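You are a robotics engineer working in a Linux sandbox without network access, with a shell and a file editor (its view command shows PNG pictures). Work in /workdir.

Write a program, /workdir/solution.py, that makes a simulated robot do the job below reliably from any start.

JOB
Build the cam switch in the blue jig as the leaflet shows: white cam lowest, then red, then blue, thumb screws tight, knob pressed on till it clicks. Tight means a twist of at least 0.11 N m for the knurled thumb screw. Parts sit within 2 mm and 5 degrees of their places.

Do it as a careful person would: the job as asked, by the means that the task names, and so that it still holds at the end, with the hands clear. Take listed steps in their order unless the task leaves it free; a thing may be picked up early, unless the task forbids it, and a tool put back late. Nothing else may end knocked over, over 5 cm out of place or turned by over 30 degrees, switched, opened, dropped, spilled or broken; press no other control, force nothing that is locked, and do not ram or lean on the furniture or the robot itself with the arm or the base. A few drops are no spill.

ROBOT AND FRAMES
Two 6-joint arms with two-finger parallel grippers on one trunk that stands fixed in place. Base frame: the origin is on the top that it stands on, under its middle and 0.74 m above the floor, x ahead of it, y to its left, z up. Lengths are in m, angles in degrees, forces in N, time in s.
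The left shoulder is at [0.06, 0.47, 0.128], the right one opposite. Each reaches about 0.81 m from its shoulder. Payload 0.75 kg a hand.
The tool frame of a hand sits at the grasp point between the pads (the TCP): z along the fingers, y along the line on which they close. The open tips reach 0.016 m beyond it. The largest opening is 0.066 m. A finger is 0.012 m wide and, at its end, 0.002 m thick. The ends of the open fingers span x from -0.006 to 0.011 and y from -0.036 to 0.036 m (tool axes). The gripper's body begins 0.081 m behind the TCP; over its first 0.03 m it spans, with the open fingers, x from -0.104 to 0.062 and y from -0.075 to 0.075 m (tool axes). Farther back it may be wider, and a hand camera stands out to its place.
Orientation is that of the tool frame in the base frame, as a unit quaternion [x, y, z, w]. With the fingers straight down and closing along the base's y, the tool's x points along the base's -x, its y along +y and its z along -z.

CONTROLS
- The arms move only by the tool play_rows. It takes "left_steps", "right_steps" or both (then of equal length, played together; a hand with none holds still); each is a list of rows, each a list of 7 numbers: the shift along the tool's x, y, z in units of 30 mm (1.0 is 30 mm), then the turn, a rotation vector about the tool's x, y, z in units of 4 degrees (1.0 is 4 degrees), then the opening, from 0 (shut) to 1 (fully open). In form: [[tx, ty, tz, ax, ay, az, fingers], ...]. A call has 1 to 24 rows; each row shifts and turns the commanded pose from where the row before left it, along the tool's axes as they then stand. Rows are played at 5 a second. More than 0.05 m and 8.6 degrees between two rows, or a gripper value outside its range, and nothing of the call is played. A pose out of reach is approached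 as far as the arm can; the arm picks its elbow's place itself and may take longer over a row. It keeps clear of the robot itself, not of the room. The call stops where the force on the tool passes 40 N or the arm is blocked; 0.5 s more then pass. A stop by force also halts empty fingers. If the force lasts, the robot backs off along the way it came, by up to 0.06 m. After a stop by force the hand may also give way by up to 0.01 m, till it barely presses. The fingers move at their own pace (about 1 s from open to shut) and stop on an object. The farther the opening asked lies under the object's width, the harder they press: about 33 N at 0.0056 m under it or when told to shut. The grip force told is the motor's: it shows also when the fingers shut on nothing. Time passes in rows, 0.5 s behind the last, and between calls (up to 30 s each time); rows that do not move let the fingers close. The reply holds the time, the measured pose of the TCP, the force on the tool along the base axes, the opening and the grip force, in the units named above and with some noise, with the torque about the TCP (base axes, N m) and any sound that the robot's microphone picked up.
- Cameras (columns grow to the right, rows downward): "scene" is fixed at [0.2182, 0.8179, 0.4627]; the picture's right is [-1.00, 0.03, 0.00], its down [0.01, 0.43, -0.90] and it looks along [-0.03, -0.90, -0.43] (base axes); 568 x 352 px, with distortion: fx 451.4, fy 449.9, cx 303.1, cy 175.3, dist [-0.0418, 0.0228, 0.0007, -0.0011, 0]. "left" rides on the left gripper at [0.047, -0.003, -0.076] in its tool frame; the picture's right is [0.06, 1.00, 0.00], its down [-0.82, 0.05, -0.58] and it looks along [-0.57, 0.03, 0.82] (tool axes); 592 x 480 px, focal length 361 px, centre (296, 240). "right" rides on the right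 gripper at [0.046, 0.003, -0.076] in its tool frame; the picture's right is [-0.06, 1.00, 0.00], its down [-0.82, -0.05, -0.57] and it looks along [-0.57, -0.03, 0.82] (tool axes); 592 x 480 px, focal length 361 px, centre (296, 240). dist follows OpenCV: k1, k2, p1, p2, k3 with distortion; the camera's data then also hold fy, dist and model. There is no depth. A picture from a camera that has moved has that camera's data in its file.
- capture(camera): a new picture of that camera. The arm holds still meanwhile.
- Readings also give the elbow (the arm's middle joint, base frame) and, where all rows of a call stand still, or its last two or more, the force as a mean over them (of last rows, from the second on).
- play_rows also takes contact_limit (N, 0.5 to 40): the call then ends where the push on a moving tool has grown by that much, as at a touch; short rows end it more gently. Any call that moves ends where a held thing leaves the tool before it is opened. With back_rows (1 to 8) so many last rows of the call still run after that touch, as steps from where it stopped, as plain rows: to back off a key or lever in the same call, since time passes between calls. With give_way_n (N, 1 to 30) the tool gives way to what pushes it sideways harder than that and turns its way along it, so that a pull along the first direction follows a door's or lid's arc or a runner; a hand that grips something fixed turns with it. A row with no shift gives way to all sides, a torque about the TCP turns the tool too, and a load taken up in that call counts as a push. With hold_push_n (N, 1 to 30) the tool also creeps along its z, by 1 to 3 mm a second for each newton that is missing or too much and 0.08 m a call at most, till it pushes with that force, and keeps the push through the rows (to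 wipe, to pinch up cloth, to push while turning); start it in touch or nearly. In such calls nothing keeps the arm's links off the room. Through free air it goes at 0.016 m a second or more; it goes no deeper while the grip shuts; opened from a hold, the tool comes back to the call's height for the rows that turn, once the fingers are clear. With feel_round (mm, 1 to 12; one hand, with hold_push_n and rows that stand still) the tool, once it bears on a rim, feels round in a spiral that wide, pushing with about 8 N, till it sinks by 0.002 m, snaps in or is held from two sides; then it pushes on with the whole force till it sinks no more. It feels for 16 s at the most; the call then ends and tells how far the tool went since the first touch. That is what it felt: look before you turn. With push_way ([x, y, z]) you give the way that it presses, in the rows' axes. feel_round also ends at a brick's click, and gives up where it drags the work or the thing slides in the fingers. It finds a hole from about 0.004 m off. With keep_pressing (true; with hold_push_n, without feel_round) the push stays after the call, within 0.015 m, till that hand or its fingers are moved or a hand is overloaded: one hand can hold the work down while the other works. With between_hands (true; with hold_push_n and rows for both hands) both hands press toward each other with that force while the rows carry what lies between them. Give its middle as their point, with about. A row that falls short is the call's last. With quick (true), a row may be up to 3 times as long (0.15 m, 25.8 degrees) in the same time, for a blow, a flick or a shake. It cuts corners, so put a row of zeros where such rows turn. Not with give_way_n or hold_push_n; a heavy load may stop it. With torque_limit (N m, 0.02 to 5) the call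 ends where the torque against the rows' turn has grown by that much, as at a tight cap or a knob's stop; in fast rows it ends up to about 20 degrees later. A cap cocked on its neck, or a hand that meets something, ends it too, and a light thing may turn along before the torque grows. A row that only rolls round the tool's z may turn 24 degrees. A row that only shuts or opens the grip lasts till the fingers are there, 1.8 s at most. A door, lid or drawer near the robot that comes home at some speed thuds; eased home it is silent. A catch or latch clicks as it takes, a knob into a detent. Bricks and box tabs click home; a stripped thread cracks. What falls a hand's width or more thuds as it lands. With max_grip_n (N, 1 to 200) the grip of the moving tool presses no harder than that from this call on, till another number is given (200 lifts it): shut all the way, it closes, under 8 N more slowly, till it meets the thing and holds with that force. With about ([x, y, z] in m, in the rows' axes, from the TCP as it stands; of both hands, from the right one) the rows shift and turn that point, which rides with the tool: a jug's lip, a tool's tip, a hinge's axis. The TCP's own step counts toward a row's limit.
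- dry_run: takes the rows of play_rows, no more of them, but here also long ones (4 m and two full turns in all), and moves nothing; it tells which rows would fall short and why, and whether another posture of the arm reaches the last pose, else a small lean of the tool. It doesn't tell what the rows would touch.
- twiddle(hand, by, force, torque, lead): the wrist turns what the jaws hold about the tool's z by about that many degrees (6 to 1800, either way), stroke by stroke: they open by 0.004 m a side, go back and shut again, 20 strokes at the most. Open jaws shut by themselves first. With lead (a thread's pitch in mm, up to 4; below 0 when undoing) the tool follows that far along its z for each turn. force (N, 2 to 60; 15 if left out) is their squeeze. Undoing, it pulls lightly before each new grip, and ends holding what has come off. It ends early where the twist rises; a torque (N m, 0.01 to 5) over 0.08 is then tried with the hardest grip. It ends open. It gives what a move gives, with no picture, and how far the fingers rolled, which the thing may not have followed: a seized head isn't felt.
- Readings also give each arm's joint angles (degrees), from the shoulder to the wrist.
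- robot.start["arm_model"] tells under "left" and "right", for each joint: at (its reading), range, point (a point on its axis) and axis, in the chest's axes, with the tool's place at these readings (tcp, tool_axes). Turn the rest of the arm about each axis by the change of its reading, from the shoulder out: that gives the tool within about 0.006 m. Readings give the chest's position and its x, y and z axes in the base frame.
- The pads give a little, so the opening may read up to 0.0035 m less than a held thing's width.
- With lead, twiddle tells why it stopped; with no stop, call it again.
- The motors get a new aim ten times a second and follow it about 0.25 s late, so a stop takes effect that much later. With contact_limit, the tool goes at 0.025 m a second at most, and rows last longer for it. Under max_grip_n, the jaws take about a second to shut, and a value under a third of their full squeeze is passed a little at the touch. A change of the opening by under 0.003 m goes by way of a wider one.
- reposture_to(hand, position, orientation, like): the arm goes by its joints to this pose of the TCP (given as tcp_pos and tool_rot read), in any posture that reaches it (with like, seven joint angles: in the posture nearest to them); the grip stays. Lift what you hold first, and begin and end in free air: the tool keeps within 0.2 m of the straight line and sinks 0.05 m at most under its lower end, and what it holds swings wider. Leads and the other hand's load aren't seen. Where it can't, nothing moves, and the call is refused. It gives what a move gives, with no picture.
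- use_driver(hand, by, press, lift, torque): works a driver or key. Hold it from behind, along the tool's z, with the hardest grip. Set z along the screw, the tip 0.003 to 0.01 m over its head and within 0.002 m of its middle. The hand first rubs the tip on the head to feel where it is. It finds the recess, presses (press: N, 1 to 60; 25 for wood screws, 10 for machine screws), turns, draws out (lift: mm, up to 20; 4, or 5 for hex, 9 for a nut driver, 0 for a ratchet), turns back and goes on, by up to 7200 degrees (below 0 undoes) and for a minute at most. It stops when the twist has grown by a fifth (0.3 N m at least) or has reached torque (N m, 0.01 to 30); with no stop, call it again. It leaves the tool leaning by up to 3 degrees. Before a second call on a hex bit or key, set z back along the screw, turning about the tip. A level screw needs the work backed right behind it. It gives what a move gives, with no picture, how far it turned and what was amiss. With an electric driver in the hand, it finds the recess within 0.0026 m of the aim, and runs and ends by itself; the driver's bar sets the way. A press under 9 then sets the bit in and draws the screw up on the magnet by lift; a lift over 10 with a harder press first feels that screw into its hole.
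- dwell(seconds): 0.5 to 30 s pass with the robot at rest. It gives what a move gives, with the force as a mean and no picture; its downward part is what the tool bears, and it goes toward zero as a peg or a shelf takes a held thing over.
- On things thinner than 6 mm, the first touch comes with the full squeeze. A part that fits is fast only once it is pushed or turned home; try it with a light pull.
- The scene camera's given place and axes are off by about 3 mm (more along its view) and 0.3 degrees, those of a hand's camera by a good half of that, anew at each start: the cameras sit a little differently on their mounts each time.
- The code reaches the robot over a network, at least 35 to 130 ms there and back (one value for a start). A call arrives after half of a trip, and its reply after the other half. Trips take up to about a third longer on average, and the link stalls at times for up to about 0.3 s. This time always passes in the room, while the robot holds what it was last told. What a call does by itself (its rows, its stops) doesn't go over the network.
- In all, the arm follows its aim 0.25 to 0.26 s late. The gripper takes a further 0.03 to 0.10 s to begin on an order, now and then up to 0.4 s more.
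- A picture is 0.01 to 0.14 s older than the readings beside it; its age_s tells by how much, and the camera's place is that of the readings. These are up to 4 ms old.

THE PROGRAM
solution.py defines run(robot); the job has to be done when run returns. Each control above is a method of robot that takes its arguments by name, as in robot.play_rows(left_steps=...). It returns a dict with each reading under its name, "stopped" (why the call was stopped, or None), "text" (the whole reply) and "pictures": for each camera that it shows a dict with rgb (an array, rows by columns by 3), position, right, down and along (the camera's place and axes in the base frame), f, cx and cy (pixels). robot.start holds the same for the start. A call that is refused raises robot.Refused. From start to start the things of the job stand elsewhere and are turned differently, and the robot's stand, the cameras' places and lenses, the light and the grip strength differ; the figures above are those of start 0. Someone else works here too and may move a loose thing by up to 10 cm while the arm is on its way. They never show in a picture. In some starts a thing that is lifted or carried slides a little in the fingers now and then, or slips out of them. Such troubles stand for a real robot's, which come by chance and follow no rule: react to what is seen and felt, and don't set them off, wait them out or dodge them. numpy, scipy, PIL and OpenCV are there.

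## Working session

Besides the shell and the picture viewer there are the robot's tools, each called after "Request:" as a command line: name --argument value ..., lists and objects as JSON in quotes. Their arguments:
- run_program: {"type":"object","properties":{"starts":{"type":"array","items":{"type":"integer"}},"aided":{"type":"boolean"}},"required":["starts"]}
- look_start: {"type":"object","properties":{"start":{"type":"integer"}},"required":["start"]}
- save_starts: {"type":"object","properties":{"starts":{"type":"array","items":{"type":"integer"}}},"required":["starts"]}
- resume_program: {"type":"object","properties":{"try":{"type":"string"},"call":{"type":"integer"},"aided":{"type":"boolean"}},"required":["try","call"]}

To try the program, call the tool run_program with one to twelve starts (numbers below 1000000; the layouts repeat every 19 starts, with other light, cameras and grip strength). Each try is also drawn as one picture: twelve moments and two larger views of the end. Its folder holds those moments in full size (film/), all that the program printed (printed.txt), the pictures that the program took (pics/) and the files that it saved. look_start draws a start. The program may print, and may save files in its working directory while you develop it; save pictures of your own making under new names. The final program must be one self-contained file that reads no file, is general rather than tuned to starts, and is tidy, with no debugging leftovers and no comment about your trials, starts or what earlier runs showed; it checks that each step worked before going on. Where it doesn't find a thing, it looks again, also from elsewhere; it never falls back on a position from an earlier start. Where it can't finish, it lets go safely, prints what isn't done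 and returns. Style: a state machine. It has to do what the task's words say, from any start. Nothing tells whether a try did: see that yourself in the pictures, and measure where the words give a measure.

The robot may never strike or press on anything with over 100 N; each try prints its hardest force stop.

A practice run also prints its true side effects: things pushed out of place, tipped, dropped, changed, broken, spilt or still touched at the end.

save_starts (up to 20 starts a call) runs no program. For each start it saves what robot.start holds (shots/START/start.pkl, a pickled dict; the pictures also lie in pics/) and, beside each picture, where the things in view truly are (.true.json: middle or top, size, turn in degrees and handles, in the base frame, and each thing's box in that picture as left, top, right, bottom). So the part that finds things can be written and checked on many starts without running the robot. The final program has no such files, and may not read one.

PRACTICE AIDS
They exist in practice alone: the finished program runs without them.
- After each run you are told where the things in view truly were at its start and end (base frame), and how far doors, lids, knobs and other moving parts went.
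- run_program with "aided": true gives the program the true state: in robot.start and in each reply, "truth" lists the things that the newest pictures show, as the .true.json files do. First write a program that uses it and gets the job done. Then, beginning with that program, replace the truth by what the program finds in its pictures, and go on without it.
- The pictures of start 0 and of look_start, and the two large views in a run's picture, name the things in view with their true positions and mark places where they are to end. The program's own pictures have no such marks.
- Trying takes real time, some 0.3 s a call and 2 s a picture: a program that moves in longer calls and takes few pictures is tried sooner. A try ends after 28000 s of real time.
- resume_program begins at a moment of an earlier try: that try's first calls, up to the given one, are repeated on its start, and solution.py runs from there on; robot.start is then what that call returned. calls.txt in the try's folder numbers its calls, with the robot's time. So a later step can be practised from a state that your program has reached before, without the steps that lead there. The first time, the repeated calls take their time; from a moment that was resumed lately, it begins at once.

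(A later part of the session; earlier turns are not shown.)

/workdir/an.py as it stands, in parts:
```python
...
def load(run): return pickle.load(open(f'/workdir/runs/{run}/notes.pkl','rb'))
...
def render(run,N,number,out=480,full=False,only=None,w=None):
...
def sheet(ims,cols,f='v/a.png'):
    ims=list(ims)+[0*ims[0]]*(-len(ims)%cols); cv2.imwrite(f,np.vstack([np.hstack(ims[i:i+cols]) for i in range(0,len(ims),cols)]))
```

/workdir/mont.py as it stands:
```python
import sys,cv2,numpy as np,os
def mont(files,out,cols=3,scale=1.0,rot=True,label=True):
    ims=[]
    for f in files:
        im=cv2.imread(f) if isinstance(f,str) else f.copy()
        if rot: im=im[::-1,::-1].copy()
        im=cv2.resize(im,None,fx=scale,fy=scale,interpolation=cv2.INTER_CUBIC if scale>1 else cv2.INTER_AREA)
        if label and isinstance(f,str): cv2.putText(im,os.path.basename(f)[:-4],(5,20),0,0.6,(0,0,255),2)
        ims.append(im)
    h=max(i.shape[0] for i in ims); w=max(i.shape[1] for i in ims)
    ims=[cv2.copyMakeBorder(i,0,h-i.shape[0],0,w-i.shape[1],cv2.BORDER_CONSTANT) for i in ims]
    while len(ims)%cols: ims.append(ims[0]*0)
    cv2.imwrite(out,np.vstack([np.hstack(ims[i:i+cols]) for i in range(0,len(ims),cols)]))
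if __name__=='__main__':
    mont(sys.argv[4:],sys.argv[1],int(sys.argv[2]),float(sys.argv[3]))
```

```bash
cd /workdir && sed -n 288,456p src/job.py
```

```text
            return max(3, span - 15 if self.step.name in LARGE else 0) < opening < span + 5
        return abs(opening + 1.2 - hold.width) < 2.5

    def height_in_seat(self, view, name, seat):
        """How high over its seat a view shows a part; infinite if it does not show it there."""
        members, covering = [(SHAPES[name], np.eye(4))], [(SHAPES[name], view.place(self.bench.jig @ seat))]
        stack = self.bench.find_stack(view, covering)
        if stack.score < 0.42:
            stack.place = view.place(self.bench.jig)
        base = (stack if self.bench.wanted('plate') else self.bench.find_top(view, stack, covering)).place
        guess, lean = base @ seat, 0.002 if name == 'screw' else 0.03
        if name == 'bridge':
            return 0.0 if shows_copper(view, guess) else np.inf
        blockers = [(shape, base @ place) for shape, place in self.bench.members() if np.any(place[:3, 3] != seat[:3, 3])]
        fit = best_of(fit_edges(view, members, guess, np.array([0.5, 0.5, 5, lean, lean, 0.08]), blockers, (5, 3, 2),
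                                guess @ pose((0, 0, by))) for by in (0, 3, 6, 10, 14))
        note_fit(view, 'placed', members, fit, blockers, gap(guess, fit.place))  #dev
        return gap(guess, fit.place)[2] - 0.3 if fit.score > 0.42 else np.inf

    def is_seated(self, name, seat, proud=0.0):
        """Whether a part shows in its seat, or at most so far proud of it, from here or from elsewhere."""
        views = chain([self.plan.arm.look()], (self.view_of((self.bench.jig @ seat)[:3, 3], turn) for turn in (45, -45)))
        return any(view is not None and -3 < self.height_in_seat(view, name, seat) < 3 + proud for view in views)

    # -- states: finding

    def survey(self):
        """Looks over the table with both hands' cameras."""
        for arm in self.arms:
            arm.regain_aim()
            arm.move(lookout(arm, *SURVEY[0]), 45)
        for arm, station in product(self.arms, SURVEY):
            arm.move(lookout(arm, *station), 45, 1)
            self.views.append(arm.look())
        self.bench.find_jig(self.views)
        if self.bench.jig is None:
            return self.give_up
        for view in self.views:
            self.bench.ground.add(view, view.silhouette(SHAPES['jig'], view.place(self.bench.jig), 12))
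        return self.calibrate

    def calibrate(self):
        """Each hand looks at the jig from close by; then the earlier pictures are read again."""
        rough = len(self.bench.calibration.sightings)
        for arm in self.arms:
            self.park(arm)
        for arm in self.arms:
            good = 0
            for back, height, turn in ((45, 150, 0), (60, 130, 35), (60, 130, -35), (80, 180, 0), (45, 150, 70), (45, 150, -70)):
                if good < 2 and self.visit(arm, self.bench.jig[:3, 3], back, height, turn * arm.side):
                    self.views.append(arm.look())
                    good += self.bench.find_empty_jig(self.views[-1])
            self.park(arm)
            if not good:
                return self.give_up
        del self.bench.calibration.sightings[:rough]
        self.bench.calibration.solve(4)
        self.bench.find_jig(self.views[:2 * len(SURVEY)])
        self.bench.ground = Ground()
        while self.views:
            self.bench.take_in(self.views.pop(0))
        self.bench.add_screws()
        return self.choose

    def find_fallen(self, view):
        """Looks in a view for the part that is due, lying in any way, and makes sure of it from two more sides."""
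        name, scene = self.step.name, self.bench.scene()
        supports = self.bench.supports(self.last_seen) if self.handled else []
        for spot in fallen_in(view, name, scene, supports, self.bench.ground)[:2]:
            views = [other for other in (self.view_of(spot[:3, 3], turn) for turn in (-30, 30)) if other is not None]
            for other in views:
                self.bench.take_in(other)
            if not self.bench.lacks(name):
                return
            place = agreed((views + [view])[:2], name, spot, self.bench.scene()) if views else None
            if place is not None:
                self.bench.note_fallen(name, place)
                return

    def seek(self):
        """Looks for the part that is due, round where it was last and then farther off; the second time, everywhere."""
        self.searches += 1
        name, bench, seen = self.step.name, self.bench, set()
        bench.things = [thing for thing in bench.things if not (thing.astray and thing.name == name)]
        if not self.handled:
            self.last_seen = bench.vanished.pop(name, self.last_seen)
        on_stack = math.dist(self.last_seen[:2], bench.jig[:2, 3]) < 60
        near = np.r_[self.last_seen[:2], on_stack * max(place[2, 3] for _, place in bench.stack())]
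        spots = sorted(SPOTS + [hole[:3, 3] for hole in bench.holes()[:name == 'screw']], key=lambda spot: math.dist(spot, near))
        for spot, turn in [(near, turn) for turn in (0, 55, -55)] + [(spot, 0) for spot in spots]:
            view = self.view_of(spot, turn)
            if view is None:
                continue
            seen.update(bench.take_in(view))
            if name == 'screw':
                bench.add_screws(view)
            if bench.lacks(name) and (self.handled or self.searches > 1):
                self.find_fallen(view)
            if self.searches == 1 and not bench.lacks(name):
                return self.choose
        bench.things = [thing for thing in bench.things if thing in seen or thing.name == 'holder' or not thing.on_table]
        return self.choose

    def choose(self):
        if len(self.bench.built) >= LIMIT: return dev_end(self)  #dev
        if len(self.bench.built) == len(STEPS):
            return self.finish
        if self.bench.lacks(self.step.name) and not self.searches and not self.turnings:
            return self.seek
        self.attempts += 1
        if self.is_stuck():
            return self.give_up
        if self.turnings:
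            return self.reach_head
        things = self.bench.named(self.step.name)
        plan = self.first_feasible(self.plans(things))
        if plan is None:
            self.last_seen = things[0].pose[:3, 3] if things else self.last_seen
            return self.seek if self.searches < 2 else self.give_up
        self.plan, self.last_seen, self.searches, self.hitches = plan, plan.thing.pose[:3, 3], 0, 0
        note_plan(self)  #dev
        return self.approach

    # -- states: taking

    def approach(self):
        """Looks at the part from above, and goes on if it lies as planned."""
        arm, thing = self.plan.arm, self.plan.thing
        before, pick = thing.pose, thing.pose @ self.plan.hold.taking
        room = self.room_at(pick, thing, self.plan.opening)
        self.make_way(arm)
        for back, arm.grip in ((18, FULL_OPENING), (0, FULL_OPENING), (0, self.plan.opening))[thing.name not in LARGE:]:
            hover = hovering(pick) @ pose((back, 0, 0))
            if self.room_at(hover, thing, arm.grip) > (8 if arm.grip == FULL_OPENING else -2) and self.travel(arm, hover):
                break
        else:
            self.failed.append(pick)
            return self.choose
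        view = arm.look()
        shown = self.bench.take_in(view)
        fit = shown.get(thing) if thing.on_table else self.fit_apart(view, thing.pose, 2)
        if fit is None or fit.score < 0.4 or thing.name != self.step.name:
            thing.misses += 1
            self.failed.append(pick)
            return self.choose
        place = view.camera() @ fit.place
        self.target = levelled(place, place[2, 3]) if thing.on_table else place
        if thing.on_table and abs(wrap(yaw_of(place) - yaw_of(before))) > np.pi / 2 and thing.name != 'foot':
            self.target = self.target @ HALF_TURN
        if thing.astray:
            thing.pose = place
        off = gap(before, self.target)
        hemmed = self.room_at(self.target @ self.plan.hold.taking, thing, self.plan.opening) < min(room - 2, 3)
        moved = np.linalg.norm(off[:2]) > 12 or abs(off[5]) > 0.15 or thing.astray and np.linalg.norm(off[3:]) > 0.08
        return self.choose if (moved or hemmed) and not thing.in_holder else self.grasp

    def grasp(self):
        arm, hold, thing = self.plan.arm, self.plan.hold, self.plan.thing
        pick = self.target @ hold.taking
        clear = min(carry(self.target, SHAPES[thing.name].corners)[:, 2].max() + TIP - pick[2, 3], 14) + 4
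        if self.room_at(pick, thing, arm.grip) < 8:
            arm.set_grip(self.plan.opening)
        arm.grip = self.plan.opening
        leeway = max(1.2, 0.17 * (self.plan.opening - hold.span))
        straight = max(0.0, clear - 4 - leeway / (arm.slant(pick) + 1e-6))
        up = (Z - pick[2, 1] * pick[:3, 1]) / (1 - pick[2, 1] ** 2)
        if not arm.poise(pose(up * straight) @ pick, np.eye(4), clear + 2 - straight):
            return self.let_go
        view = arm.look()
```

```bash
cd /workdir && cat src/bench.py; cat an.py
```

```text
# ---------------------------------------------------------------- what is known of the workbench

Step = namedtuple('Step', 'name seat mouth')
STEPS = [Step('foot', (0, 0, 16), 6)]
for base, cam_name in ((34, 'white cam'), (52, 'red cam'), (70, 'blue cam')):
    STEPS += [Step('deck', (0, 0, base), 10.3), Step('bridge', (21, 0, base + 3.2), 14.8),
              Step('bridge', (-21, 0, base + 3.2), 14.8), Step(cam_name, (0, 0, base + 3), 15)]
STEPS += [Step('housing', (0, 0, 88), 10.3), Step('star wheel', (0, 0, 91), 11), Step('plate', (0, 0, 102), 28.3),
          Step('screw', (21, 21, 25), 86), Step('screw', (-21, -21, 25), 86),
          Step('dial ring', (0, 0, 111), 19.3), Step('knob', (0, 0, 120.2), 10)]
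HALF_TURN = upright((0, 0, 0), np.pi)


class Thing:
    """A loose part: its pose, and how much the pictures speak for each name. One astray lies toppled or askew."""

    def __init__(self, name, place, astray=False):
        self.name, self.pose, self.astray, self.votes, self.misses = name, place, astray, {}, 0

    @property
    def in_holder(self):
        return self.name == 'screw' and not self.astray

    @property
    def on_table(self):
        return self.name != 'screw' and not self.astray

    def vote(self, name, place, weight):
        self.votes[name] = self.votes.get(name, 0) + weight
        self.name = max(self.votes, key=self.votes.get)
        if name == self.name:
            self.pose, self.misses = place, 0

    def ousts(self, other, other_shown):
        """Two things cannot lie in one place: of one name the one seen last counts, else the one seen best."""
        room = sum(SHAPES[thing.name].high[:2].min() for thing in (self, other)) - 4
        if other is self or not (self.on_table and other.on_table) or math.dist(self.pose[:2, 3], other.pose[:2, 3]) > room:
            return False
        return not other_shown if other.name == self.name else self.votes[self.name] > other.votes[other.name]


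def key_evidence(view, name, place):
    """How much better the cut corner shows where this pose has it than at the other end."""
    members, sides = [(SHAPES[name], np.eye(4))], []
    for turned in (place, place @ HALF_TURN):
        points, tangents, _ = visible_edges(view, members, turned)
        apart = cKDTree(SHAPES[name].points).query(points * (-1, -1, 1))[0] > 1.2
        if apart.any():
            offsets, strengths = view.crossings(*edge_normals(view, turned, points[apart], tangents[apart]), 3)
            sides.append(((np.minimum(1, strengths / 5) * np.exp(-0.5 * (offsets / 1.2) ** 2)).max(1) - 0.5).sum())
        else:
            sides.append(0.0)
    note('keyed', name, np.array(sides) / 100)  #dev
    return sides[0] - sides[1]


def keyed(view, name, fit):
    """Turns a fit by half a turn if its cut corner shows at the other end."""
    if key_evidence(view, name, fit.place) >= 0:
        return fit
    return fit_edges(view, [(SHAPES[name], np.eye(4))], fit.place @ HALF_TURN, LOOSE, (), (3, 2))


class Bench:
    """The jig with what is built in it, and the loose parts round it."""

    def __init__(self, models):
        self.calibration, self.ground = Calibration(models), Ground()
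        self.things, self.built, self.vanished = [], [], {}

    @property
    def jig(self):
        return self.calibration.jig

    def members(self):
        return [(SHAPES['jig'], np.eye(4))] + [(SHAPES[name], place) for name, place in self.built]

    def wanted(self, name):
        return sum(step.name == name for step in STEPS[len(self.built):])

    def named(self, name):
        """The likeliest things of a name, no more than are still loose."""
        found = [thing for thing in self.things if thing.name == name and thing.misses < 2]
        return sorted(found, key=lambda thing: (not thing.astray, -thing.votes[name]))[:self.wanted(name) or 1]

    def lacks(self, name):
        return len(self.named(name)) < self.wanted(name)

    def expect(self, name, place, astray=False):
        """Notes a thing that should be at a place."""
        self.things.append(Thing(name, place, astray))
        self.things[-1].vote(name, place, 1)

    def note_fallen(self, name, place):
        """Notes a part that lies astray, and forgets whatever it had been taken for."""
        likely = [there for _, there in self.scene()]
        self.things = [thing for thing in self.things
                       if math.dist(thing.pose[:2, 3], place[:2, 3]) > 25 or any(thing.pose is there for there in likely)]
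        self.expect(name, place, True)

    def stack(self):
        return [] if self.jig is None else [('jig', self.jig)] + [(name, self.jig @ place) for name, place in self.built]

    def scene(self, without=None):
        """The names and poses of all that is known, but for things that are one too many of their name."""
        names = [name for name in KINDS if name == 'holder' or self.wanted(name)]
        return self.stack() + [(name, thing.pose) for name in names for thing in self.named(name) if thing is not without]

    def obstacles(self, without=None, near=None):
        placed = [(thing.name, thing.pose) for thing in self.things if thing is not without] + self.stack()
        return [obstacle for name, place in placed if near is None or math.dist(place[:2, 3], near[:2, 3]) < 220
                for obstacle in obstacles_of(name, place, without is not None and without.astray)]

    def supports(self, point):
        """The tops, each with its radius, of the things that a part falling near a point may have landed on."""
        stack = self.stack()
        layers = [entry for entry in stack if entry[0] in LARGE]
        loose = [entry for entry in self.scene()[len(stack):] if entry[0] != 'screw']
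        return [(pose((*place[:2, 3], place[2, 3] + KINDS[name].height + 4)), SHAPES[name].high[0] + 5)
                for name, place in layers[:1] + layers[1:][-1:] + loose
                if math.dist(place[:2, 3], point[:2]) < SHAPES[name].high[0] + 65]

    def find_jig(self, views):
        """Finds the jig in any of these views, and lets those that agree with the best one teach the arms."""
        found = [(merit, view, keyed(view, 'jig', fit)) for view in views
                 for _, fit, merit in search(view, ['jig'], LOOSE, np.zeros_like(view.free))]
        for _, view, fit in sorted(found, key=lambda entry: -entry[0]):
            off = np.zeros(6) if self.jig is None else gap(self.jig, view.camera() @ fit.place)
            if np.linalg.norm(off[:3]) < 50 and np.linalg.norm(off[3:]) < 0.25:
                self.calibration.learn(view, fit, True)
        self.calibration.solve(4)

    def find_empty_jig(self, view):
        """Looks for the jig where it should be, allowing for an arm that is not yet known well."""
        guesses = [view.place(self.jig @ upright((0, 0, 0), turn)) for turn in np.radians([0, 3, -3, 6, -6])]
        fit = best_fit(view, 'jig', guesses, 35, LOOSE)
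        note_fit(view, 'stack', self.members(), fit, (), gap(guesses[0], fit.place))  #dev
        if fit.score < 0.72 or fit.count < 700:
            return False
        self.calibration.learn(view, fit, True)
        self.calibration.solve(4)
        return True

    def find_stack(self, view, blockers=()):
        """The fit of the jig and the parts in it; a good one also teaches the arm."""
        members, guess, spread = self.members(), view.place(self.jig), np.array([3, 3, 2, 0.012, 0.012, 0.02])
        fit = fit_edges(view, members, guess, spread, blockers, (5, 3, 2))
        for radius in (5, 20):
            start = slide(view, members, guess, int(radius * view.focal / np.linalg.norm(guess[:3, 3])), blockers)[1]
            other = fit_edges(view, members, guess, spread * (1 if radius == 5 else 3), blockers, (6, 3, 2), start)
            fit = other if other.score > fit.score + 0.004 * radius and other.count > 10 * radius else fit
            if fit.score > 0.55:
                break
        note_fit(view, 'stack', members, fit, blockers, gap(guess, fit.place))  #dev
        if fit.score > 0.5 and fit.count > 120:
            self.calibration.learn(view, fit, True)
            self.calibration.solve(1)
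        return fit

    def find_top(self, view, stack, blockers):
        """The jig's pose as the front plate has it: the layers under it have some play."""
        members = self.members()
        top = [(SHAPES[name], place) for name, place in self.built if name in ('star wheel', 'plate', 'dial ring')]
        blockers = list(blockers) + [(shape, stack.place @ place) for shape, place in members if shape is SHAPES['screw']]
        fit = best_of(fit_edges(view, top, stack.place, np.array([1.5, 1.5, 0.3, 0.002, 0.002, 0.04]), blockers, (6, 3, 2),
                                stack.place @ upright((0, 0, 0), turn)) for turn in (0, 0.04, -0.04))
        note_fit(view, 'top', top, fit, blockers, gap(stack.place, fit.place))  #dev
        return fit if fit.score > 0.5 and fit.count > 60 else stack

    def take_in(self, view, spread=LYING):
        """Brings the list of loose things up to date with a view; returns those it showed, with their fits."""
        blockers = [(shape, view.place(self.jig @ place)) for shape, place in self.members()]
        blockers += [(SHAPES[thing.name], view.place(thing.pose)) for thing in self.things if not thing.on_table]
        taken = np.zeros_like(view.free)
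        for shape, place in blockers:
            taken |= view.silhouette(shape, place, 3)
        known = [(thing.name, thing.pose) for thing in self.things if thing.on_table]
        found = search(view, [name for name in LARGE if name != 'jig'], spread, taken, blockers, known)
        for name, fit, _ in found:
            self.calibration.learn(view, fit)
        self.calibration.solve(1)
        blockers += [(SHAPES[name], fit.place) for name, fit, _ in found]
        found += search(view, SMALL, LYING, taken, blockers, known)
        shown = {}
        for name, fit, merit in found:
            fit = keyed(view, name, fit) if name == 'foot' else fit
            note_fit(view, name, [(SHAPES[name], np.eye(4))], fit, blockers[:0], merit)  #dev
            place = view.camera() @ fit.place
            near = [thing for thing in self.things if thing.on_table and thing not in shown
                    and np.linalg.norm((thing.pose - place)[:2, 3]) < 16]
            if not near:
                self.things.append(Thing(name, place))
            thing = near[0] if near else self.things[-1]
            thing.vote(name, levelled(place), merit)
            if thing.name == name:
                shown[thing] = fit
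        gone = [thing for thing in self.things if thing not in shown and self.is_gone(view, thing)]
        self.vanished.update((thing.name, thing.pose[:3, 3]) for thing in gone)
        self.things = [thing for thing in self.things if thing not in gone
                       and not any(other.ousts(thing, thing in shown) for other in self.things if other in shown or thing in shown)]
        for thing in self.things:
            if thing.in_holder:
                thing.pose = min(self.holes(), key=lambda hole: math.dist(hole[:3, 3], thing.pose[:3, 3]), default=thing.pose)
        self.ground.add(view, taken)
        return shown

    @staticmethod
    def is_gone(view, thing):
        """Whether a view shows bare table where a thing was."""
        place = view.place(thing.pose)
        body = view.silhouette(SHAPES[thing.name], place, 3)
        if thing.in_holder or body.sum() < 150 or not view.shows(view.project(carry(place, SHAPES[thing.name].points))).all():
            return False
        return view.colours['table'][body].mean() > 0.93

    def holes(self):
        """Where the screws stand in the holder, which is bolted down."""
        return [holder.pose @ pose((24 * side, 0, 3)) for holder, side in product(self.named('holder'), SIDES)]

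    def add_screws(self, view=None):
        """Notes a screw in each hole of the holder; given a view, only where that shows one."""
        for hole in self.holes():
            self.things = [thing for thing in self.things if not (thing.in_holder and thing.misses > 1)]
            known = any(thing.in_holder and math.dist(thing.pose[:3, 3], hole[:3, 3]) < 15 for thing in self.things)
            if not known and (view is None or view.faces(hole @ pose(94 * Z)) and self.find_screw(view, hole).score > 0.6):
                self.expect('screw', hole)

    def find_screw(self, view, hole):
        """The fit of a screw that stands, perhaps leaning, in a hole of the holder."""
        holder = self.named('holder')[0]
        stand = best_fit(view, 'holder', [view.place(holder.pose)], 8, LYING)
        guess = (stand.place if stand.score > 0.5 else view.place(holder.pose)) @ inverse(holder.pose) @ hole
        fit = best_fit(view, 'screw head', [guess], 8, np.array([3, 3, 0.3, 1e-3, 1e-3, 1e-3]))
        note_fit(view, 'screw', [(SHAPES['screw head'], np.eye(4))], fit, (), gap(guess, fit.place))  #dev
        lean = np.cross(Z, gap(guess, fit.place)[:3]) / 73
        fit.place = fit.place @ pose((0, 0, 94), rotation_of(lean)) @ pose((0, 0, -94))
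        return fit
"""an.py RUN [steps a-b] [-v]: timeline.   show(): overlays"""
import pickle,sys,glob,json,os
for f_ in ('geom','kin','model','track','parts','find','astray','arm','room','bench','job'): exec(open(f'/workdir/src/{f_}.py').read())
s_=open('/workdir/pmodels.py').read(); exec(s_[s_.index('def loadpic'):])
from mont import mont
np.set_printoptions(linewidth=220,suppress=True,precision=1)
I=np.eye(4)
def note(*a): pass
def note_fit(*a): pass
def dq(s): return np.r_[s[:3],np.degrees(s[3:])]
def load(run): return pickle.load(open(f'/workdir/runs/{run}/notes.pkl','rb'))
def pic_file(run,N,number):
    fs=sorted((f for f in glob.glob(f'/workdir/runs/{run}/pics/*.png') if not os.path.basename(f).startswith('000')),key=lambda f:int(os.path.basename(f).split('_')[0]))
    return fs[[n[2] for n in N if n[3] in('view','extra')].index(number)]
def view_of(run,N,number):
    e=[n for n in N if n[3]=='view' and n[2]==number][0]; hand,q,M,op,err,f=e[4:10]
    m=ArmModel(1 if hand=='left' else -1); m.errors=err; fn=pic_file(run,N,number)
    d=json.load(open(fn[:-4]+'.json')); d['rgb']=cv2.imread(fn)[...,::-1]; v=View(d,m,q,M,op); v.number=number; return v
def render(run,N,number,out=480,full=False,only=None,w=None):
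    v=view_of(run,N,number); F=[n for n in N if n[3]=='fit' and n[5]==number and (only is None or n[4] in only)]; px=[]; c=np.array([296,240.]); ww=592
    for n in F:
        p,t,_=visible_edges(v,[(SHAPES[a],b) for a,b in n[6]],n[7],[(SHAPES[a],b) for a,b in n[10]]); px.append(v.project(carry(n[7],p)))
        if n[4] in ('held','placed','screw') and len(p) and not full: c=(px[-1].min(0)+px[-1].max(0))/2; ww=w or max(220,(px[-1].max(0)-px[-1].min(0)).max()+60)
    s=-out/ww; M=np.array([[s,0,out/2-s*c[0]],[0,s,out/2-s*c[1]]])
    im=cv2.warpAffine(v.rgb[...,::-1],M,(out,out),flags=cv2.INTER_CUBIC); im=(255*(im/255.)**0.7).astype(np.uint8)
    for n,p in zip(F,px):
        col={'held':(255,0,255),'placed':(255,0,255),'stack':(0,255,255)}.get(n[4],(0,128,255))
        for q in (p*s+M[:,2])[::1 if ww<400 else 2]: cv2.circle(im,(int(q[0]*16),int(q[1]*16)),10,col,-1,cv2.LINE_AA,4)
    cv2.putText(im,f'{run[4:]} #{number} '+' '.join(f'{n[4][:5]} {n[8]:.2f}' for n in F[:3]),(4,16),0,.5,(0,0,255),1,cv2.LINE_AA)
    return im
def timeline(run,lo=0,hi=99,verbose=False):
    N,C=load(run); line=''
    for n in N:
        st,k,c,w=n[:4]; a=n[4:]
        if not lo<=k<=hi: continue
        if w=='state': print(line); line=f'[{k} {st} t{a[0]:.0f} c{c}]'
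        elif w=='fit':
            if a[0] in ('held','stack','placed','screw'): line+=f' #{a[1]}{a[0]} {a[4]:.2f}/{a[5]:.0f}'+(f'{dq(a[7])}' if a[0]!='stack' or verbose else '')
        elif w=='plan': line+=f' cost {a[0]:.1f} {a[1]} {a[2]} at {a[3][:2,3].round()} tilt {np.degrees(np.arccos(-a[4][2,2])):.0f} w{a[5]} o{a[6]}'
        elif w=='settle':
            line+=f' s{a[1]}{dq(a[2]) if verbose else round(float(np.linalg.norm(a[2][:2])),1)}' if verbose else f' s{np.linalg.norm(a[2][:2]):.1f}'+(f'@{a[3]:.0f}' if len(a)>3 and a[1]==0 else '')
        elif w=='align': line+=f' AL{dq(a[0])}'
        elif w=='sink': line+=f' sink{a[1]:.1f}>{a[2][2]:.1f}F{a[3][2]:.0f}'
        elif w=='grip': line+=f' grip {a[0]:.1f} {a[1]} {dq(a[2])}'
        elif w=='keyed': line+=f' key{np.round(np.array(a[1])*100)}'
        elif w in ('view','lag','step','map','saved'): pass
        elif w=='mount': line+=f' mount {a[1]:.2f}{dq(a[2])[:3]}'
        else: line+=f' {w} '+' '.join(f'{x:.1f}' if isinstance(x,float) else str(x) for x in a)
    print(line)
if __name__=='__main__':
    r=(sys.argv[2] if len(sys.argv)>2 else '0-99').split('-'); timeline(sys.argv[1],int(r[0]),int(r[-1]),'-v' in sys.argv)
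def crop(v,members,place,out=260,w=None,text='',blockers=()):
    p,_,_=visible_edges(v,members,place,blockers); px=v.project(carry(place,p))
    c=(px.min(0)+px.max(0))/2 if len(p) else v.project(place[:3,3]); ww=w or (px.max(0)-px.min(0)).max()+50; s=-out/ww
    M=np.array([[s,0,out/2-s*c[0]],[0,s,out/2-s*c[1]]]); im=cv2.warpAffine(v.rgb[...,::-1],M,(out,out),flags=cv2.INTER_CUBIC)
    for q in px*s+M[:,2]: cv2.circle(im,(int(q[0]*16),int(q[1]*16)),14,(255,0,255),-1,cv2.LINE_AA,4)
    cv2.putText(im,text,(3,14),0,.45,(0,0,255),1,cv2.LINE_AA); return im
def sheet(ims,cols,f='v/a.png'):
    ims=list(ims)+[0*ims[0]]*(-len(ims)%cols); cv2.imwrite(f,np.vstack([np.hstack(ims[i:i+cols]) for i in range(0,len(ims),cols)]))
```

```bash
cd /workdir && export OMP_NUM_THREADS=1 && python an.py 030_start70 17-17 | cut -c1-420 | head -40; echo; python an.py 030_start70 | grep -n stopped | cut -c1-600
```

```text
[17 choose t1040 c901]
[17 reach_head t1040 c901] extra  extra  #908stack 0.66/827 s1.1@18 s0.9 s1.0 s0.6 sink148.7>150.3F4 sink143.7>145.4F4 sink140.2>140.7F2
[17 run_down t1050 c931] stroke 33.2 0.3 242.9 [-0.1 -0.  -0.7] 14.5 0.0  0 242.9 stroke 32.8 0.3 242.7 [-0.   0.3 -0.8] 14.3 0.1  0 485.6 stroke 33.0 0.3 243.1 [ 0.1  0.3 -0.9] 14.5 0.0  0 728.7 stroke 33.1 0.3 242.7 [-0.2  0.3 -0.8] 14.6 0.0  0 971.4 stroke 33.3 0.3 242.7 [ 0.1  0.4 -0.2] 14.5 0.0  0 1214.1 stroke 33.1 0.3 242.8 [-0.7  0.2 -0.2] 14.5 0.1  0 1456.9 stroke 33.0 0.3 243.1 [-0.4  0.4 -0.1] 14.2 0.0  0 
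[17 leave_head t1129 c976]
[17 choose t1134 c981] cost 124.1 right screw at [ 255. -123.] tilt 30 w15.6 o27.6
[17 approach t1145 c987] #990screw 0.64/55[-2.5 -2.6  0.   0.   0.   0. ]
[17 grasp t1149 c990] s1.0@18 s1.0@18 sink111.2>112.2F-0 grip 14.4 33.3 [-2.   2.3 -1.   0.6  0.3 -0.3]
[17 lift t1156 c994] #996held 0.73/107[ 7.2  1.3 -0.5  0.7 -3.  -0.6]
[17 bring t1159 c996] #999held 0.74/122[ 0.1  0.2 -0.2  0.4 -0.  -0.3] #999stack 0.94/90
[17 align t1164 c1000] #1001held 0.84/121[ 0.1  0.2 -0.2  0.4 -0.  -0.3] #1001stack 0.88/142 s1.8@1 s1.8@1 s1.0 s0.5 s0.3 #1005held 0.81/121[ 0.1  0.2 -0.2  0.4 -0.  -0.3] #1005stack 0.93/103 s0.7@5 s0.7@5 s1.9 s1.0 s0.1 s0.3 s0.9 s0.9 s1.7 s0.3 #1014held 0.78/122[-0.1  0.1 -0.2  0.3  0.1 -0.2] #1014stack 0.91/109 s0.6@4 s0.6@4
[17 insert t1173 c1014] sink108.0>110.4F-0 sink103.2>110.0F15 inserted 85.0 9 #1019held 0.63/115[-0.1 -0.6 -1.6 -0.2  1.4  0. ]
[17 align t1178 c1019] #1020held 0.62/119[-0.1 -0.  -0.   0.   0.1 -0. ] #1020stack 0.90/133 s1.2@1 s1.2@1 s1.2 s1.7 s2.6 s1.0 s2.9 s0.6 s1.1 s1.1 #1029held 0.61/119[ 0.1 -0.1 -0.  -0.1  0.   0. ] #1029stack 0.91/114 s1.0@2 s1.0@2 s0.9 s1.4 s1.4 s0.6 s3.1 s1.4 s0.4 s0.4 #1038held 0.62/119[ 0.  -0.2 -0.  -0.1  0.   0.1] #1038stack 0.92/104 s0.3@4 s0.3@4
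[17 insert t1191 c1038] sink108.0>108.7F-1 sink103.2>107.9F14 inserted 82.9 9 doubt 0.6 0.6 [-4.  -0.5 -0.  -0.   0.   0. ] #1043held 0.62/112[ 0.2 -0.7 -0.1 -0.4 -0.   0.1]
[17 align t1196 c1043] #1044held 0.61/121[ 0.1  0.1 -0.1  0.1 -0.1 -0.1] #1044stack 0.95/88 s1.0@5 s1.0@5 s1.3 s0.3 s0.5 s0.7 s0.4 #1050held 0.61/121[ 0.1  0.1 -0.1  0.1 -0.1 -0.1] #1050stack 0.94/92 s0.1@5 s0.1@5
[17 insert t1201 c1050] sink108.0>108.3F3 sink103.2>107.6F12 sink98.4>107.2F15 inserted 82.2 9 doubt 0.7 0.7 [-8.8  0.3  0.4  0.   0.1 -0. ] #1056held 0.73/105[ 0.2  0.1 -0.1 -0.1  0.  -0.1]
[17 align t1207 c1056] #1057held 0.64/119[-0.1  0.1 -0.1  0.1 -0.1 -0.1] #1057stack 0.91/107 s1.1@2 s1.1@2 s0.7 s1.4 s0.5 #1061held 0.64/119[ 0.1  0.1 -0.1  0.1 -0.2 -0.1] #1061stack 0.94/99 s0.7@5 s0.7@5 s0.6 s0.5 #1064held 0.62/119[-0.1  0.1 -0.1  0.2 -0.1 -0.1] #1064stack 0.94/92 s0.7@4 s0.7@4 s1.2 s0.6 s0.6 s1.5 s1.6 s1.5 s1.4 s1.2 #1073held 0.64/119[ 0.1  0.  -0.1  0.1 -0.2 -0.1] #1073stack 0.95/86 s1.3@6 s1.3@6
[17 insert t1223 c1080] sink108.0>107.1F0 sink103.2>100.9F5 sink98.4>97.3F6 sink88.9>87.3F5 sink79.3>76.8F1 sink69.7>69.1F6 sink60.2>59.9F5 sink50.6>51.2F5 sink41.1>42.4F5 sink31.5>33.3F6 inserted 8.4 9
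[17 release t1235 c1090]
[17 check t1241 c1095] #1096stack 0.62/1234 #1096placed 0.17/71[ 0.1  0.2 14.  -0.   0.   0. ] #1103stack 0.65/2430 #1103placed 0.24/56[-0.6 -0.3  5.   0.  -0.1  1.1] #1106stack 0.65/1762 #1106placed 0.43/41[-0.3  0.4 -2.9 -0.  -0.   0.7]
[17 choose t1258 c1106]
[17 seek t1258 c1106] #1109screw 0.07/55[ 2.4  0.5 -0.  -0.   0.   0. ] #1109screw 0.00/55[ 1.1  0.8 -0.  -0.   0.   0. ] agreed screw 0.0 None agreed screw 0.0 None agreed screw 0.0 None #1136screw 0.00/50[ 0.1  0.  -0.  -0.   0.  -0. ] agreed screw 0.0 None agreed screw 0.0 None agreed screw 0.0 None agreed screw 0.0 None agreed screw 0.0 None agreed screw 0.0 None agreed screw 0.0 None agreed screw 0.0 None agreed
[17 choose t1889 c1407]
[17 seek t1889 c1407] #1413screw 0.14/55[ 8.6 -5.4 -0.1  0.   0.  -0. ] #1413screw 0.00/55[0. 0. 0. 0. 0. 0.] agreed screw 0.0 None agreed screw 0.0 None #1434screw 0.11/50[ 7.8 -6.9 -0.1  0.   0.   0. ] agreed screw 0.0 None agreed screw 0.0 None agreed screw 0.0 None agreed screw 0.0 None agreed screw 0.0 None agreed screw 0.0 None agreed screw 0.0 None agreed screw 0.0 None #1527screw 0.06/55[-2.1  3.2 -0.  -0.  -
 [ -0.3  -0.2  -0.9 -44.5]
 [ -0.8   0.5   0.2   9. ]
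 [  0.    0.    0.    1. ]] #1597screw 0.00/56[ 0.  0.  0. -0. -0.  0.] #1597screw 0.10/55[-2.2 -4.9  0.   0.  -0.   0. ]
[17 choose t2331 c1612] cost 29.1 right screw at [372. -45.] tilt 38 w15.6 o27.198044272506017
[17 approach t2331 c1614] #1617placed 0.36/150[ 0.4  9.5 -0.7  1.7 -1.1 -0. ]
[17 choose t2338 c1617] cost 54.1 right screw at [372. -45.] tilt 38 w15.6 o27.198044272506017
[17 approach t2338 c1619] #1622placed 0.36/151[ 0.8  9.4 -1.   1.8 -1.1 -0. ]
[17 choose t2342 c1622]
[17 seek t2342 c1622] agreed screw 0.0 None agreed screw 0.0 None agreed screw 0.0 None agreed screw 0.0 None agreed screw 0.0 None agreed screw 0.0 None #1688screw 0.05/55[-4.8 -0.4 -0.   0.  -0.  -0. ] #1688screw 0.26/54[-4.5 -3.1 -0.   0.  -0.   0. ] agreed screw 0.0 None agreed screw 0.0 None #1709screw 0.06/55[-1.3  3.1 -0.  -0.  -0.   0. ] #1709screw 0.08/55[ 3.4 -3.9  0.   0.   0.  -0. ] agreed screw 0.0 None 
[17 choose t3061 c1947]
[17 give_up t3061 c1947]
[17 finish t3061 c1947]

232:[17 seek t1258 c1106] #1109screw 0.07/55[ 2.4  0.5 -0.  -0.   0.   0. ] #1109screw 0.00/55[ 1.1  0.8 -0.  -0.   0.   0. ] agreed screw 0.0 None agreed screw 0.0 None agreed screw 0.0 None #1136screw 0.00/50[ 0.1  0.  -0.  -0.   0.  -0. ] agreed screw 0.0 None agreed screw 0.0 None agreed screw 0.0 None agreed screw 0.0 None agreed screw 0.0 None agreed screw 0.0 None agreed screw 0.0 None agreed screw 0.0 None agreed screw 0.0 None #1235screw 0.06/55[-1.5  3.3 -0.  -0.  -0.   0. ] #1235screw 0.19/55[ 2.2 -8.2  0.1  0.   0.   0. ] agreed screw 0.0 None agreed screw 0.0 None #1259screw 0.06/
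```

```bash
cd /workdir && cat src/arm.py; cat src/find.py | sed -n 95,168p
```

```text
# ---------------------------------------------------------------- moving an arm

FULL_OPENING, TIP = 66.0, 17.0


class Link:
    """The robot, with its latest readings."""

    def __init__(self, robot):
        self.robot, self.reading, self.sounds = robot, robot.start, ''

    def call(self, name, **arguments):
        reply = getattr(self.robot, name)(**arguments)
        if 'left_tcp_pos' in reply:
            self.reading = reply
        self.sounds += str(reply.get('heard') or '')
        return reply


class Arm:
    """One arm, steered by its joints so that their friction can be allowed for."""
    SAG = np.radians([0, 0.55, 0.25, 0, 0, 0])
    STICK = np.radians([0.2, 0.6, 0.35, 0.2, 0.25, 0.25])

    def __init__(self, link, hand):
        self.link, self.hand, self.side = link, hand, 1 if hand == 'left' else -1
        self.model = ArmModel(self.side)
        self.lags = np.array([self.SAG - self.STICK, self.SAG + self.STICK])
        self.aim, self.sure_of_aim, self.grip = self.told_tool(), False, FULL_OPENING
        self.mount = self.measure_mount(Picture(link.reading['pictures'][hand]))

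    def reading(self, name):
        return self.link.reading[f'{self.hand}_{name}']

    def told_tool(self):
        return pose(1000 * np.array(self.reading('tcp_pos')), Rotation.from_quat(self.reading('tool_rot')).as_matrix())

    def opening(self):
        return 1000 * self.reading('gripper_width')

    def joints(self):
        """The joint readings, sharpened by the finer reading of the tool's pose."""
        signs = np.array([-self.side, 1, 1, -self.side, 1, -self.side])
        joints = np.radians(self.reading('joint angles'))[[0, 1, 3, 4, 5, 6]] * signs
        told = self.told_tool()
        tool, points, axes = links(self.model.shoulder, joints)
        rows = np.vstack([np.cross(axes, tool[:3, 3] - points).T / 0.06, axes.T / 8e-4, np.eye(6) / 7e-4])
        misses = np.r_[(told - tool)[:3, 3] / 0.06, vector_of(told[:3, :3] @ tool[:3, :3].T) / 8e-4, np.zeros(6)]
        return joints + np.linalg.lstsq(rows, misses, rcond=None)[0]

    def tool(self):
        return self.model.tool(self.joints())

    def measure_mount(self, picture):
        """The camera's pose in the tool's frame, from where the fingers show in its picture."""
        fingers, guess = [(Fingers(self.opening()), np.eye(4))], inverse(picture.told) @ self.told_tool()
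        start = slide(picture, fingers, guess, 20)[1]
        fit = fit_edges(picture, fingers, guess, np.array([1.2, 1.2, 2.2, 0.002, 0.002, 0.002]), (), (12, 8, 4, 2), start)
        note('mount', self.hand, fit.score, gap(guess, fit.place))  #dev
        return inverse(fit.place if fit.score > 0.6 else guess)

    def look(self):
        data = self.link.call('capture', camera=self.hand)['pictures'][self.hand]
        view = View(data, self.model, self.joints(), self.mount, self.opening())
        note_view(self, view)  #dev
        return view

    def regain_aim(self):
        """Makes the commanded pose known again, after a call that moved it by itself."""
        self.aim = self.told_tool()
        try:
            self.link.call('reposture_to', hand=self.hand, position=self.reading('tcp_pos'), orientation=self.reading('tool_rot'))
            self.sure_of_aim = True
        except self.link.robot.Refused:
            self.sure_of_aim = False

    def rows(self, aims):
        rows, last = [], self.aim
        for aim in aims:
            step = gap(last, aim)
            rows.append(np.r_[step[:3] / 30, np.degrees(step[3:]) / 4, self.grip / FULL_OPENING].round(7).tolist())
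            last = aim
        return rows

    def aims(self, commands, pace):
        """Commanded poses through these joint angles, at most pace mm apart."""
        aims, last = [], self.aim
        for command in commands:
            aim = links(self.model.shoulder, command)[0]
            step = gap(last, aim)
            count = int(max(np.linalg.norm(step[:3]) / pace, np.degrees(np.linalg.norm(step[3:])) / 8.3)) + 1
            aims += [nudged(last, step * k / count) for k in range(1, count)] + [aim]
            last = aim
        return aims

    def play(self, aims, **options):
        """Plays commanded poses; tells whether they were all reached."""
        for first in range(0, len(aims), 24):
            part = aims[first:first + 24]
            reply = self.link.call('play_rows', **{f'{self.hand}_steps': self.rows(part)}, **options)
            self.aim = part[-1]
            if reply['stopped'] or any('reach' in key for key in reply):
                note('stopped', reply['stopped'], [reply[key] for key in reply if 'reach' in key])  #dev
                self.aim, self.sure_of_aim = self.told_tool(), False
                return False
        return True

    def command_for(self, joints, way):
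        """The command that leaves each joint at its angle, when it comes from that way or stands still."""
        return joints - np.where(way > 0, self.lags[0], np.where(way < 0, self.lags[1], self.lags.mean(0)))

    def follow(self, path, pace=40, rest=0):
        """Runs through joint angles in free air, and notes how far the joints trailed."""
        commands, ways, last = [], np.zeros(6), self.joints()
        for joints in path:
            moved = np.abs(joints - last) > self.STICK / 3
            ways, last = np.where(moved, np.sign(joints - last), ways), np.where(moved, joints, last)
            commands.append(self.command_for(joints, ways))
        before = self.joints()
        aims = self.aims(commands, pace)
        if not self.play(aims + aims[-1:] * rest):
            return False
        joints = self.joints()
        note('lag', self.hand, before, path[-1], commands[-1], joints, ways)  #dev
        for k in np.flatnonzero((ways != 0) & (np.abs(joints - before) > 2 * self.STICK) & self.sure_of_aim):
            lag = self.lags[int(ways[k] < 0)]
            lag[k] += 0.2 * np.clip(joints[k] - commands[-1][k] - lag[k], -self.STICK[k], self.STICK[k])
        band = np.maximum(self.lags[1] - self.lags[0], self.STICK)
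        self.lags = self.lags.mean(0) + np.outer((-0.5, 0.5), band)
        return True

    def line(self, goal, spacing=15):
        """Joint angles along the straight line to a pose, or None where it leaves the arm's reach."""
        start = self.tool()
        step = gap(start, goal)
        count = int(np.linalg.norm(step[:3]) / spacing) + 1
        path = [self.model.joints(nudged(start, step * k / count)) for k in range(1, count + 1)]
        return None if any(joints is None for joints in path) else path

    def move(self, goal, pace=20, rest=0):
        path = self.line(goal, pace - 3)
        return path is not None and self.follow(path, pace, rest)

    def allows(self, path):
        """Asks the robot whether it would follow these joint angles without meeting itself."""
        some = path[:-2:len(path) // 22 + 1] + path[-2:]
        rows = self.rows([links(self.model.shoulder, joints - self.lags.mean(0))[0] for joints in some])
        try:
            return 'fall short' not in self.link.call('dry_run', **{f'{self.hand}_steps': rows})['text']
        except self.link.robot.Refused:
            return False

        self.grip = min(opening, FULL_OPENING)
        return self.play([self.aim])

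    def roll(self, angle, pace, **options):
        """Turns the last joint alone to an angle, by at most pace degrees a row."""
        turn = angle - joints_for(self.model.shoulder, self.aim)[5]
        count = int(np.degrees(abs(turn)) / pace) + 1
        return self.play([nudged(self.aim, [0, 0, 0, 0, 0, turn * k / count]) for k in range(1, count + 1)], **options)

    def free_roll(self):
        """The angles between which the last joint may turn where the hand stands."""
        joints, ends = self.joints(), []
        for way in (-1, 1):
            turn = 0.0
            while abs(turn) < 2.1 and abs(joints[5] + turn + 0.25 * way) < 2.85 and self.allows(
                    [joints + np.eye(6)[5] * (turn + 0.35 * way)]):
                turn += 0.25 * way
            ends.append(joints[5] + turn)
        return ends

    def lowered(self, joints, height, held=np.eye(4)):
        """The joint angles with the shoulder alone turned till the held thing is at this height."""
        joints = joints.copy()
        for _ in range(3):
            tool, points, axes = self.model.links(joints)
            point = (tool @ held)[:3, 3]
            joints[1] += (height - point[2]) / np.cross(axes[1], point - points[1])[2]
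        return joints

    def slant(self, tool):
        """How far the tool moves across its fingers for each mm that the shoulder lowers it."""
        joints = self.model.joints(tool)
        if joints is None:
            return 0.0
        _, points, axes = self.model.links(joints)
        way = np.cross(axes[1], tool[:3, 3] - points[1])
        return abs(way @ tool[:3, 1] / way[2])

    def poise(self, goal, held, height):
        """Takes the held thing to this height over its goal, on the arc that the shoulder sweeps."""
        joints = self.model.joints(goal @ inverse(held))
        return joints is not None and self.move(self.model.tool(self.lowered(joints, goal[2, 3] + height, held)), 10, 1)

    def miss(self, goal, held):
        """How the held thing would lie off its goal if the shoulder lowered it there, and how joints change that."""
        tool, points, axes = self.model.links(self.lowered(self.joints(), goal[2, 3], held))
        thing = tool @ held
        miss = np.r_[(goal - thing)[:3, 3], vector_of(goal[:3, :3] @ thing[:3, :3].T)]
        return miss, np.vstack([np.cross(axes, thing[:3, 3] - points).T, axes.T])

    def settle(self, goal, held=np.eye(4), over=0.0, within=0.5, turn=0.5, lean=0.8, tries=8):
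        """Brings the held thing, at least so far over its goal, onto the arc that the shoulder lowers it on."""
        pushed = np.zeros(6)
        for attempt in range(tries + 1):
            miss, jacobian = self.miss(goal, held)
            level = (self.tool() @ held)[2, 3]
            note('settle', self.hand, attempt, miss, level - goal[2, 3])  #dev
            off, leaning = np.linalg.norm(miss[:2]), np.degrees(np.linalg.norm(miss[3:5]))
            if level < goal[2, 3] + over:
                level = goal[2, 3] + over + 3
            elif off < within and np.degrees(abs(miss[5])) < turn and leaning < 1.3 * lean:
                return True
            if attempt == tries:
                return False
            change = np.zeros(6)
            change[[1, 3, 4, 5]] = np.linalg.solve(jacobian[np.ix_([0, 1, 2, 5], [1, 3, 4, 5])], miss[[0, 1, 2, 5]])
            if np.degrees(np.linalg.norm((miss - jacobian @ change)[3:5])) > lean:
                change = np.linalg.solve(jacobian, miss)
            needed = np.abs(change) * np.linalg.norm(jacobian[:3], axis=0) > 0.55 * within
            needed[1], needed[5] = False, np.degrees(abs(change[5])) > 0.7 * turn
            joints, ways = self.joints(), np.sign(change) * needed
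            target = self.lowered(joints + change * needed, level, held)
            target[1], ways[1] = (target[1], np.sign(target[1] - joints[1])) if abs(target[1] - joints[1]) > 0.004 else (joints[1], 0)
            extra = (np.maximum(pushed * ways, 0) + 0.0008) * ways
            command = self.command_for(target, ways) + extra
            if not self.play(self.aims([command], 10)):
                return False
            note('step', self.hand, joints, target, command, self.joints(), ways)  #dev
            left = target - self.joints()
            stuck = left * ways > 0.5 * np.abs(target - joints)
            pushed = np.clip(extra + 0.25 * left, -0.012, 0.012) * stuck

    def sink(self, start, height, held=np.eye(4), arc=6, pace=4, up=Z):
        """Lowers the held thing from these angles to a height: by the shoulder for arc mm, then in a straight line."""
        level = (self.model.tool(start) @ held)[2, 3]
        bent = self.lowered(start, max(height, level - arc), held)
        tool = self.model.tool(bent)
        joints = self.model.joints(pose(up * (height - (tool @ held)[2, 3])) @ tool)
        ways = np.sign(joints - bent) * (np.abs(joints - bent) > self.STICK / 2)
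        ways[1] = 1
        commands = [self.command_for(joints, ways)]
        if (self.tool() @ held)[2, 3] > level - arc + 2 > height + 2:
            commands.insert(0, self.command_for(bent, np.eye(6)[1]))
        done = self.play(self.aims(commands, pace))
        note('sink', self.hand, height, (self.tool() @ held)[:3, 3], self.reading('wrist_force'))  #dev
        return done
    depth = max(guesses[0][2, 3], 50)
    tries = sorted((slide(view, members, guess, int(radius * view.focal / depth) + 2, blockers) + (guess,)
                    for guess in guesses), key=lambda tried: -tried[0])
    fit, guess = max(((fit_edges(view, members, guess, spread, blockers, (6, 3, 2), start), guess)
                      for _, start, guess in tries[:3]), key=lambda tried: tried[0].score)
    return polished(view, members, guess, spread, fit, blockers) if name in LARGE and 0.5 < fit.score < 0.8 else fit


def shows_copper(view, place):
    """Whether a bridge's copper top shows where this pose has it."""
    pixels = view.project(carry(place, list(product(np.linspace(-2.8, 2.8, 7), np.linspace(-5, 5, 9), [12.8]))))
    return view.sample(view.colours['shiny'].astype(np.float32), pixels).mean() > 0.7


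def merit(view, name, fit, taken):
    """How surely a fit is that part: by its edges, its colour, the table round it and how much of it shows."""
    shape, kind = SHAPES[name], KINDS[name]
    facing = shape.facing(inverse(fit.place)[:3, 3])
    inside = view.silhouette(shape, fit.place) & view.free
    around = view.silhouette(shape, fit.place, 7) & ~view.silhouette(shape, fit.place, 2) & view.free & ~taken
    if fit.score < 0.6 or fit.count < 0.65 * shape.weights[facing].sum() or inside.sum() < 60 or around.sum() < 30:
        return 0.0
    table = view.colours['table']
    if (view.colours[kind.colour] & ~taken)[inside].mean() < 0.3 or table[inside].mean() > 0.5 or table[around].mean() < 0.45:
        return 0.0
    if name == 'bridge' and (not shows_copper(view, fit.place) or fit.score < 0.72 and table[around].mean() < 0.58):
        return 0.0
    return (fit.score - 0.5) * fit.count


def search(view, names, spread, taken, blockers=(), known=()):
    """Every part of these names in a view, as (name, fit, merit); marks the pixels that they take."""
    found = []
    for name in names:
        kind = KINDS[name]
        turns = np.radians(np.arange(0, kind.period, 10 if kind.radius > 20 else 15))
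        groups = [[view.place(upright((*seed, 0), turn)) for turn in turns]
                  for seed in seeds_of(view, kind, taken)[:kind.count + 5]]
        groups += [[view.place(place)] for other, place in known if other == name and view.faces(place)]
        for guesses in groups:
            fit = best_fit(view, name, guesses, 0.5 * kind.radius, spread, blockers)
            found.append((merit(view, name, fit, taken), name, fit))
    kept = []
    for score, name, fit in sorted(found, key=lambda entry: -entry[0]):
        body = view.silhouette(SHAPES[name], fit.place)
        if score and taken[body].mean() < 0.4:
            taken |= body
            kept.append((name, fit, score))
    return kept


def tipped_screw(view, place, before, trust):
    """Tips a held screw toward or from the camera till its light threaded end lies on the picture's."""
    front = unit(inverse(place)[:3, 3] * (1, 1, 0))
    side = np.cross(Z, front)
    across = np.array([(0, -4.2), (2, -1.1), (2.3, 0), (2, 1.1), (0, 4.2)]) @ (front, side)
    points = np.r_[np.linspace(34, 16, 7), np.linspace(12, 2, 5), -2.5, -4.5][:, None, None] * Z + across
    places = np.array([place @ pose(94 * Z, rotation_of(side * tip)) @ pose(-94 * Z) for tip in np.radians(np.arange(-7, 7.1, 0.125))])
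    level = np.log(view.sample(view.tone, np.array([view.project(carry(tried, points)) for tried in places])) + 10)
    tone = np.concatenate([level.mean(-1, keepdims=True), 3 * (level - level.mean(-1, keepdims=True))], -1)
    shank, thread = tone[:, :7, 1:4].mean(2), tone[:, 7:12, 1:4].mean(2)
    usual = thread.mean(1, keepdims=True)

    def contrast(first, second, pool=np.mean):
        return np.log(pool(np.linalg.norm(first - second, axis=-1), 1) + 0.08)

    scores = (contrast(thread[:, :2].mean(1, keepdims=True), shank[:, -1:])
              + contrast(thread[:, -2:].mean(1, keepdims=True), tone[:, 12:, 1:4].mean(1))
              + contrast(usual, tone[:, 9:12, ::4].reshape(len(places), -1, 4)) / 2
              - contrast(shank[:, 1:], shank[:, :-1], np.max) - contrast(thread, usual)
              - 4 * np.maximum(0, shank[:, -1, 0] - usual[:, 0, 0] - 0.1)
              - 3 * np.maximum(0, np.linalg.norm(usual[:, 0, 1:], axis=1) - 0.35))
    shifts = (places - before)[:, :3, 3] @ place[:3, :3] @ front
    return places[np.argmax(scores + trust * np.exp(-np.square(shifts / 0.8)))]
```

```bash
cd /workdir && export OMP_NUM_THREADS=1 && cat > _a.py <<'E'
from an import *
run='030_start70'
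N,C=load(run)
for n in N:
    if n[3]=='stopped' and n[1]>=17 and 'torque' not in str(n[4]): print(n[0],n[2],str(n[4])[:200])
ims=[render(run,N,k,out=400,full=f) for k,f in ((996,True),(1014,False),(1019,False),(1050,False),(1056,False),(1073,False),(1096,True),(1103,True))]
sheet(ims,4)
E
python _a.py
```

```text
seek 1325 stopped in row 14 (left hand): the force on the tool passed its limit at 53 N (the readings are from after the stop); the commanded pose is now the measured one
seek 1328 stopped in row 3 (left hand): the force on the tool passed its limit at 40 N (the readings are from after the stop); the commanded pose is now the measured one
seek 1334 stopped in row 15 (left hand): the force on the tool passed its limit at 77 N (the readings are from after the stop); the commanded pose is now the measured one
seek 1337 stopped in row 2 (left hand): the force on the tool passed its limit at 46 N (the readings are from after the stop); the commanded pose is now the measured one
```

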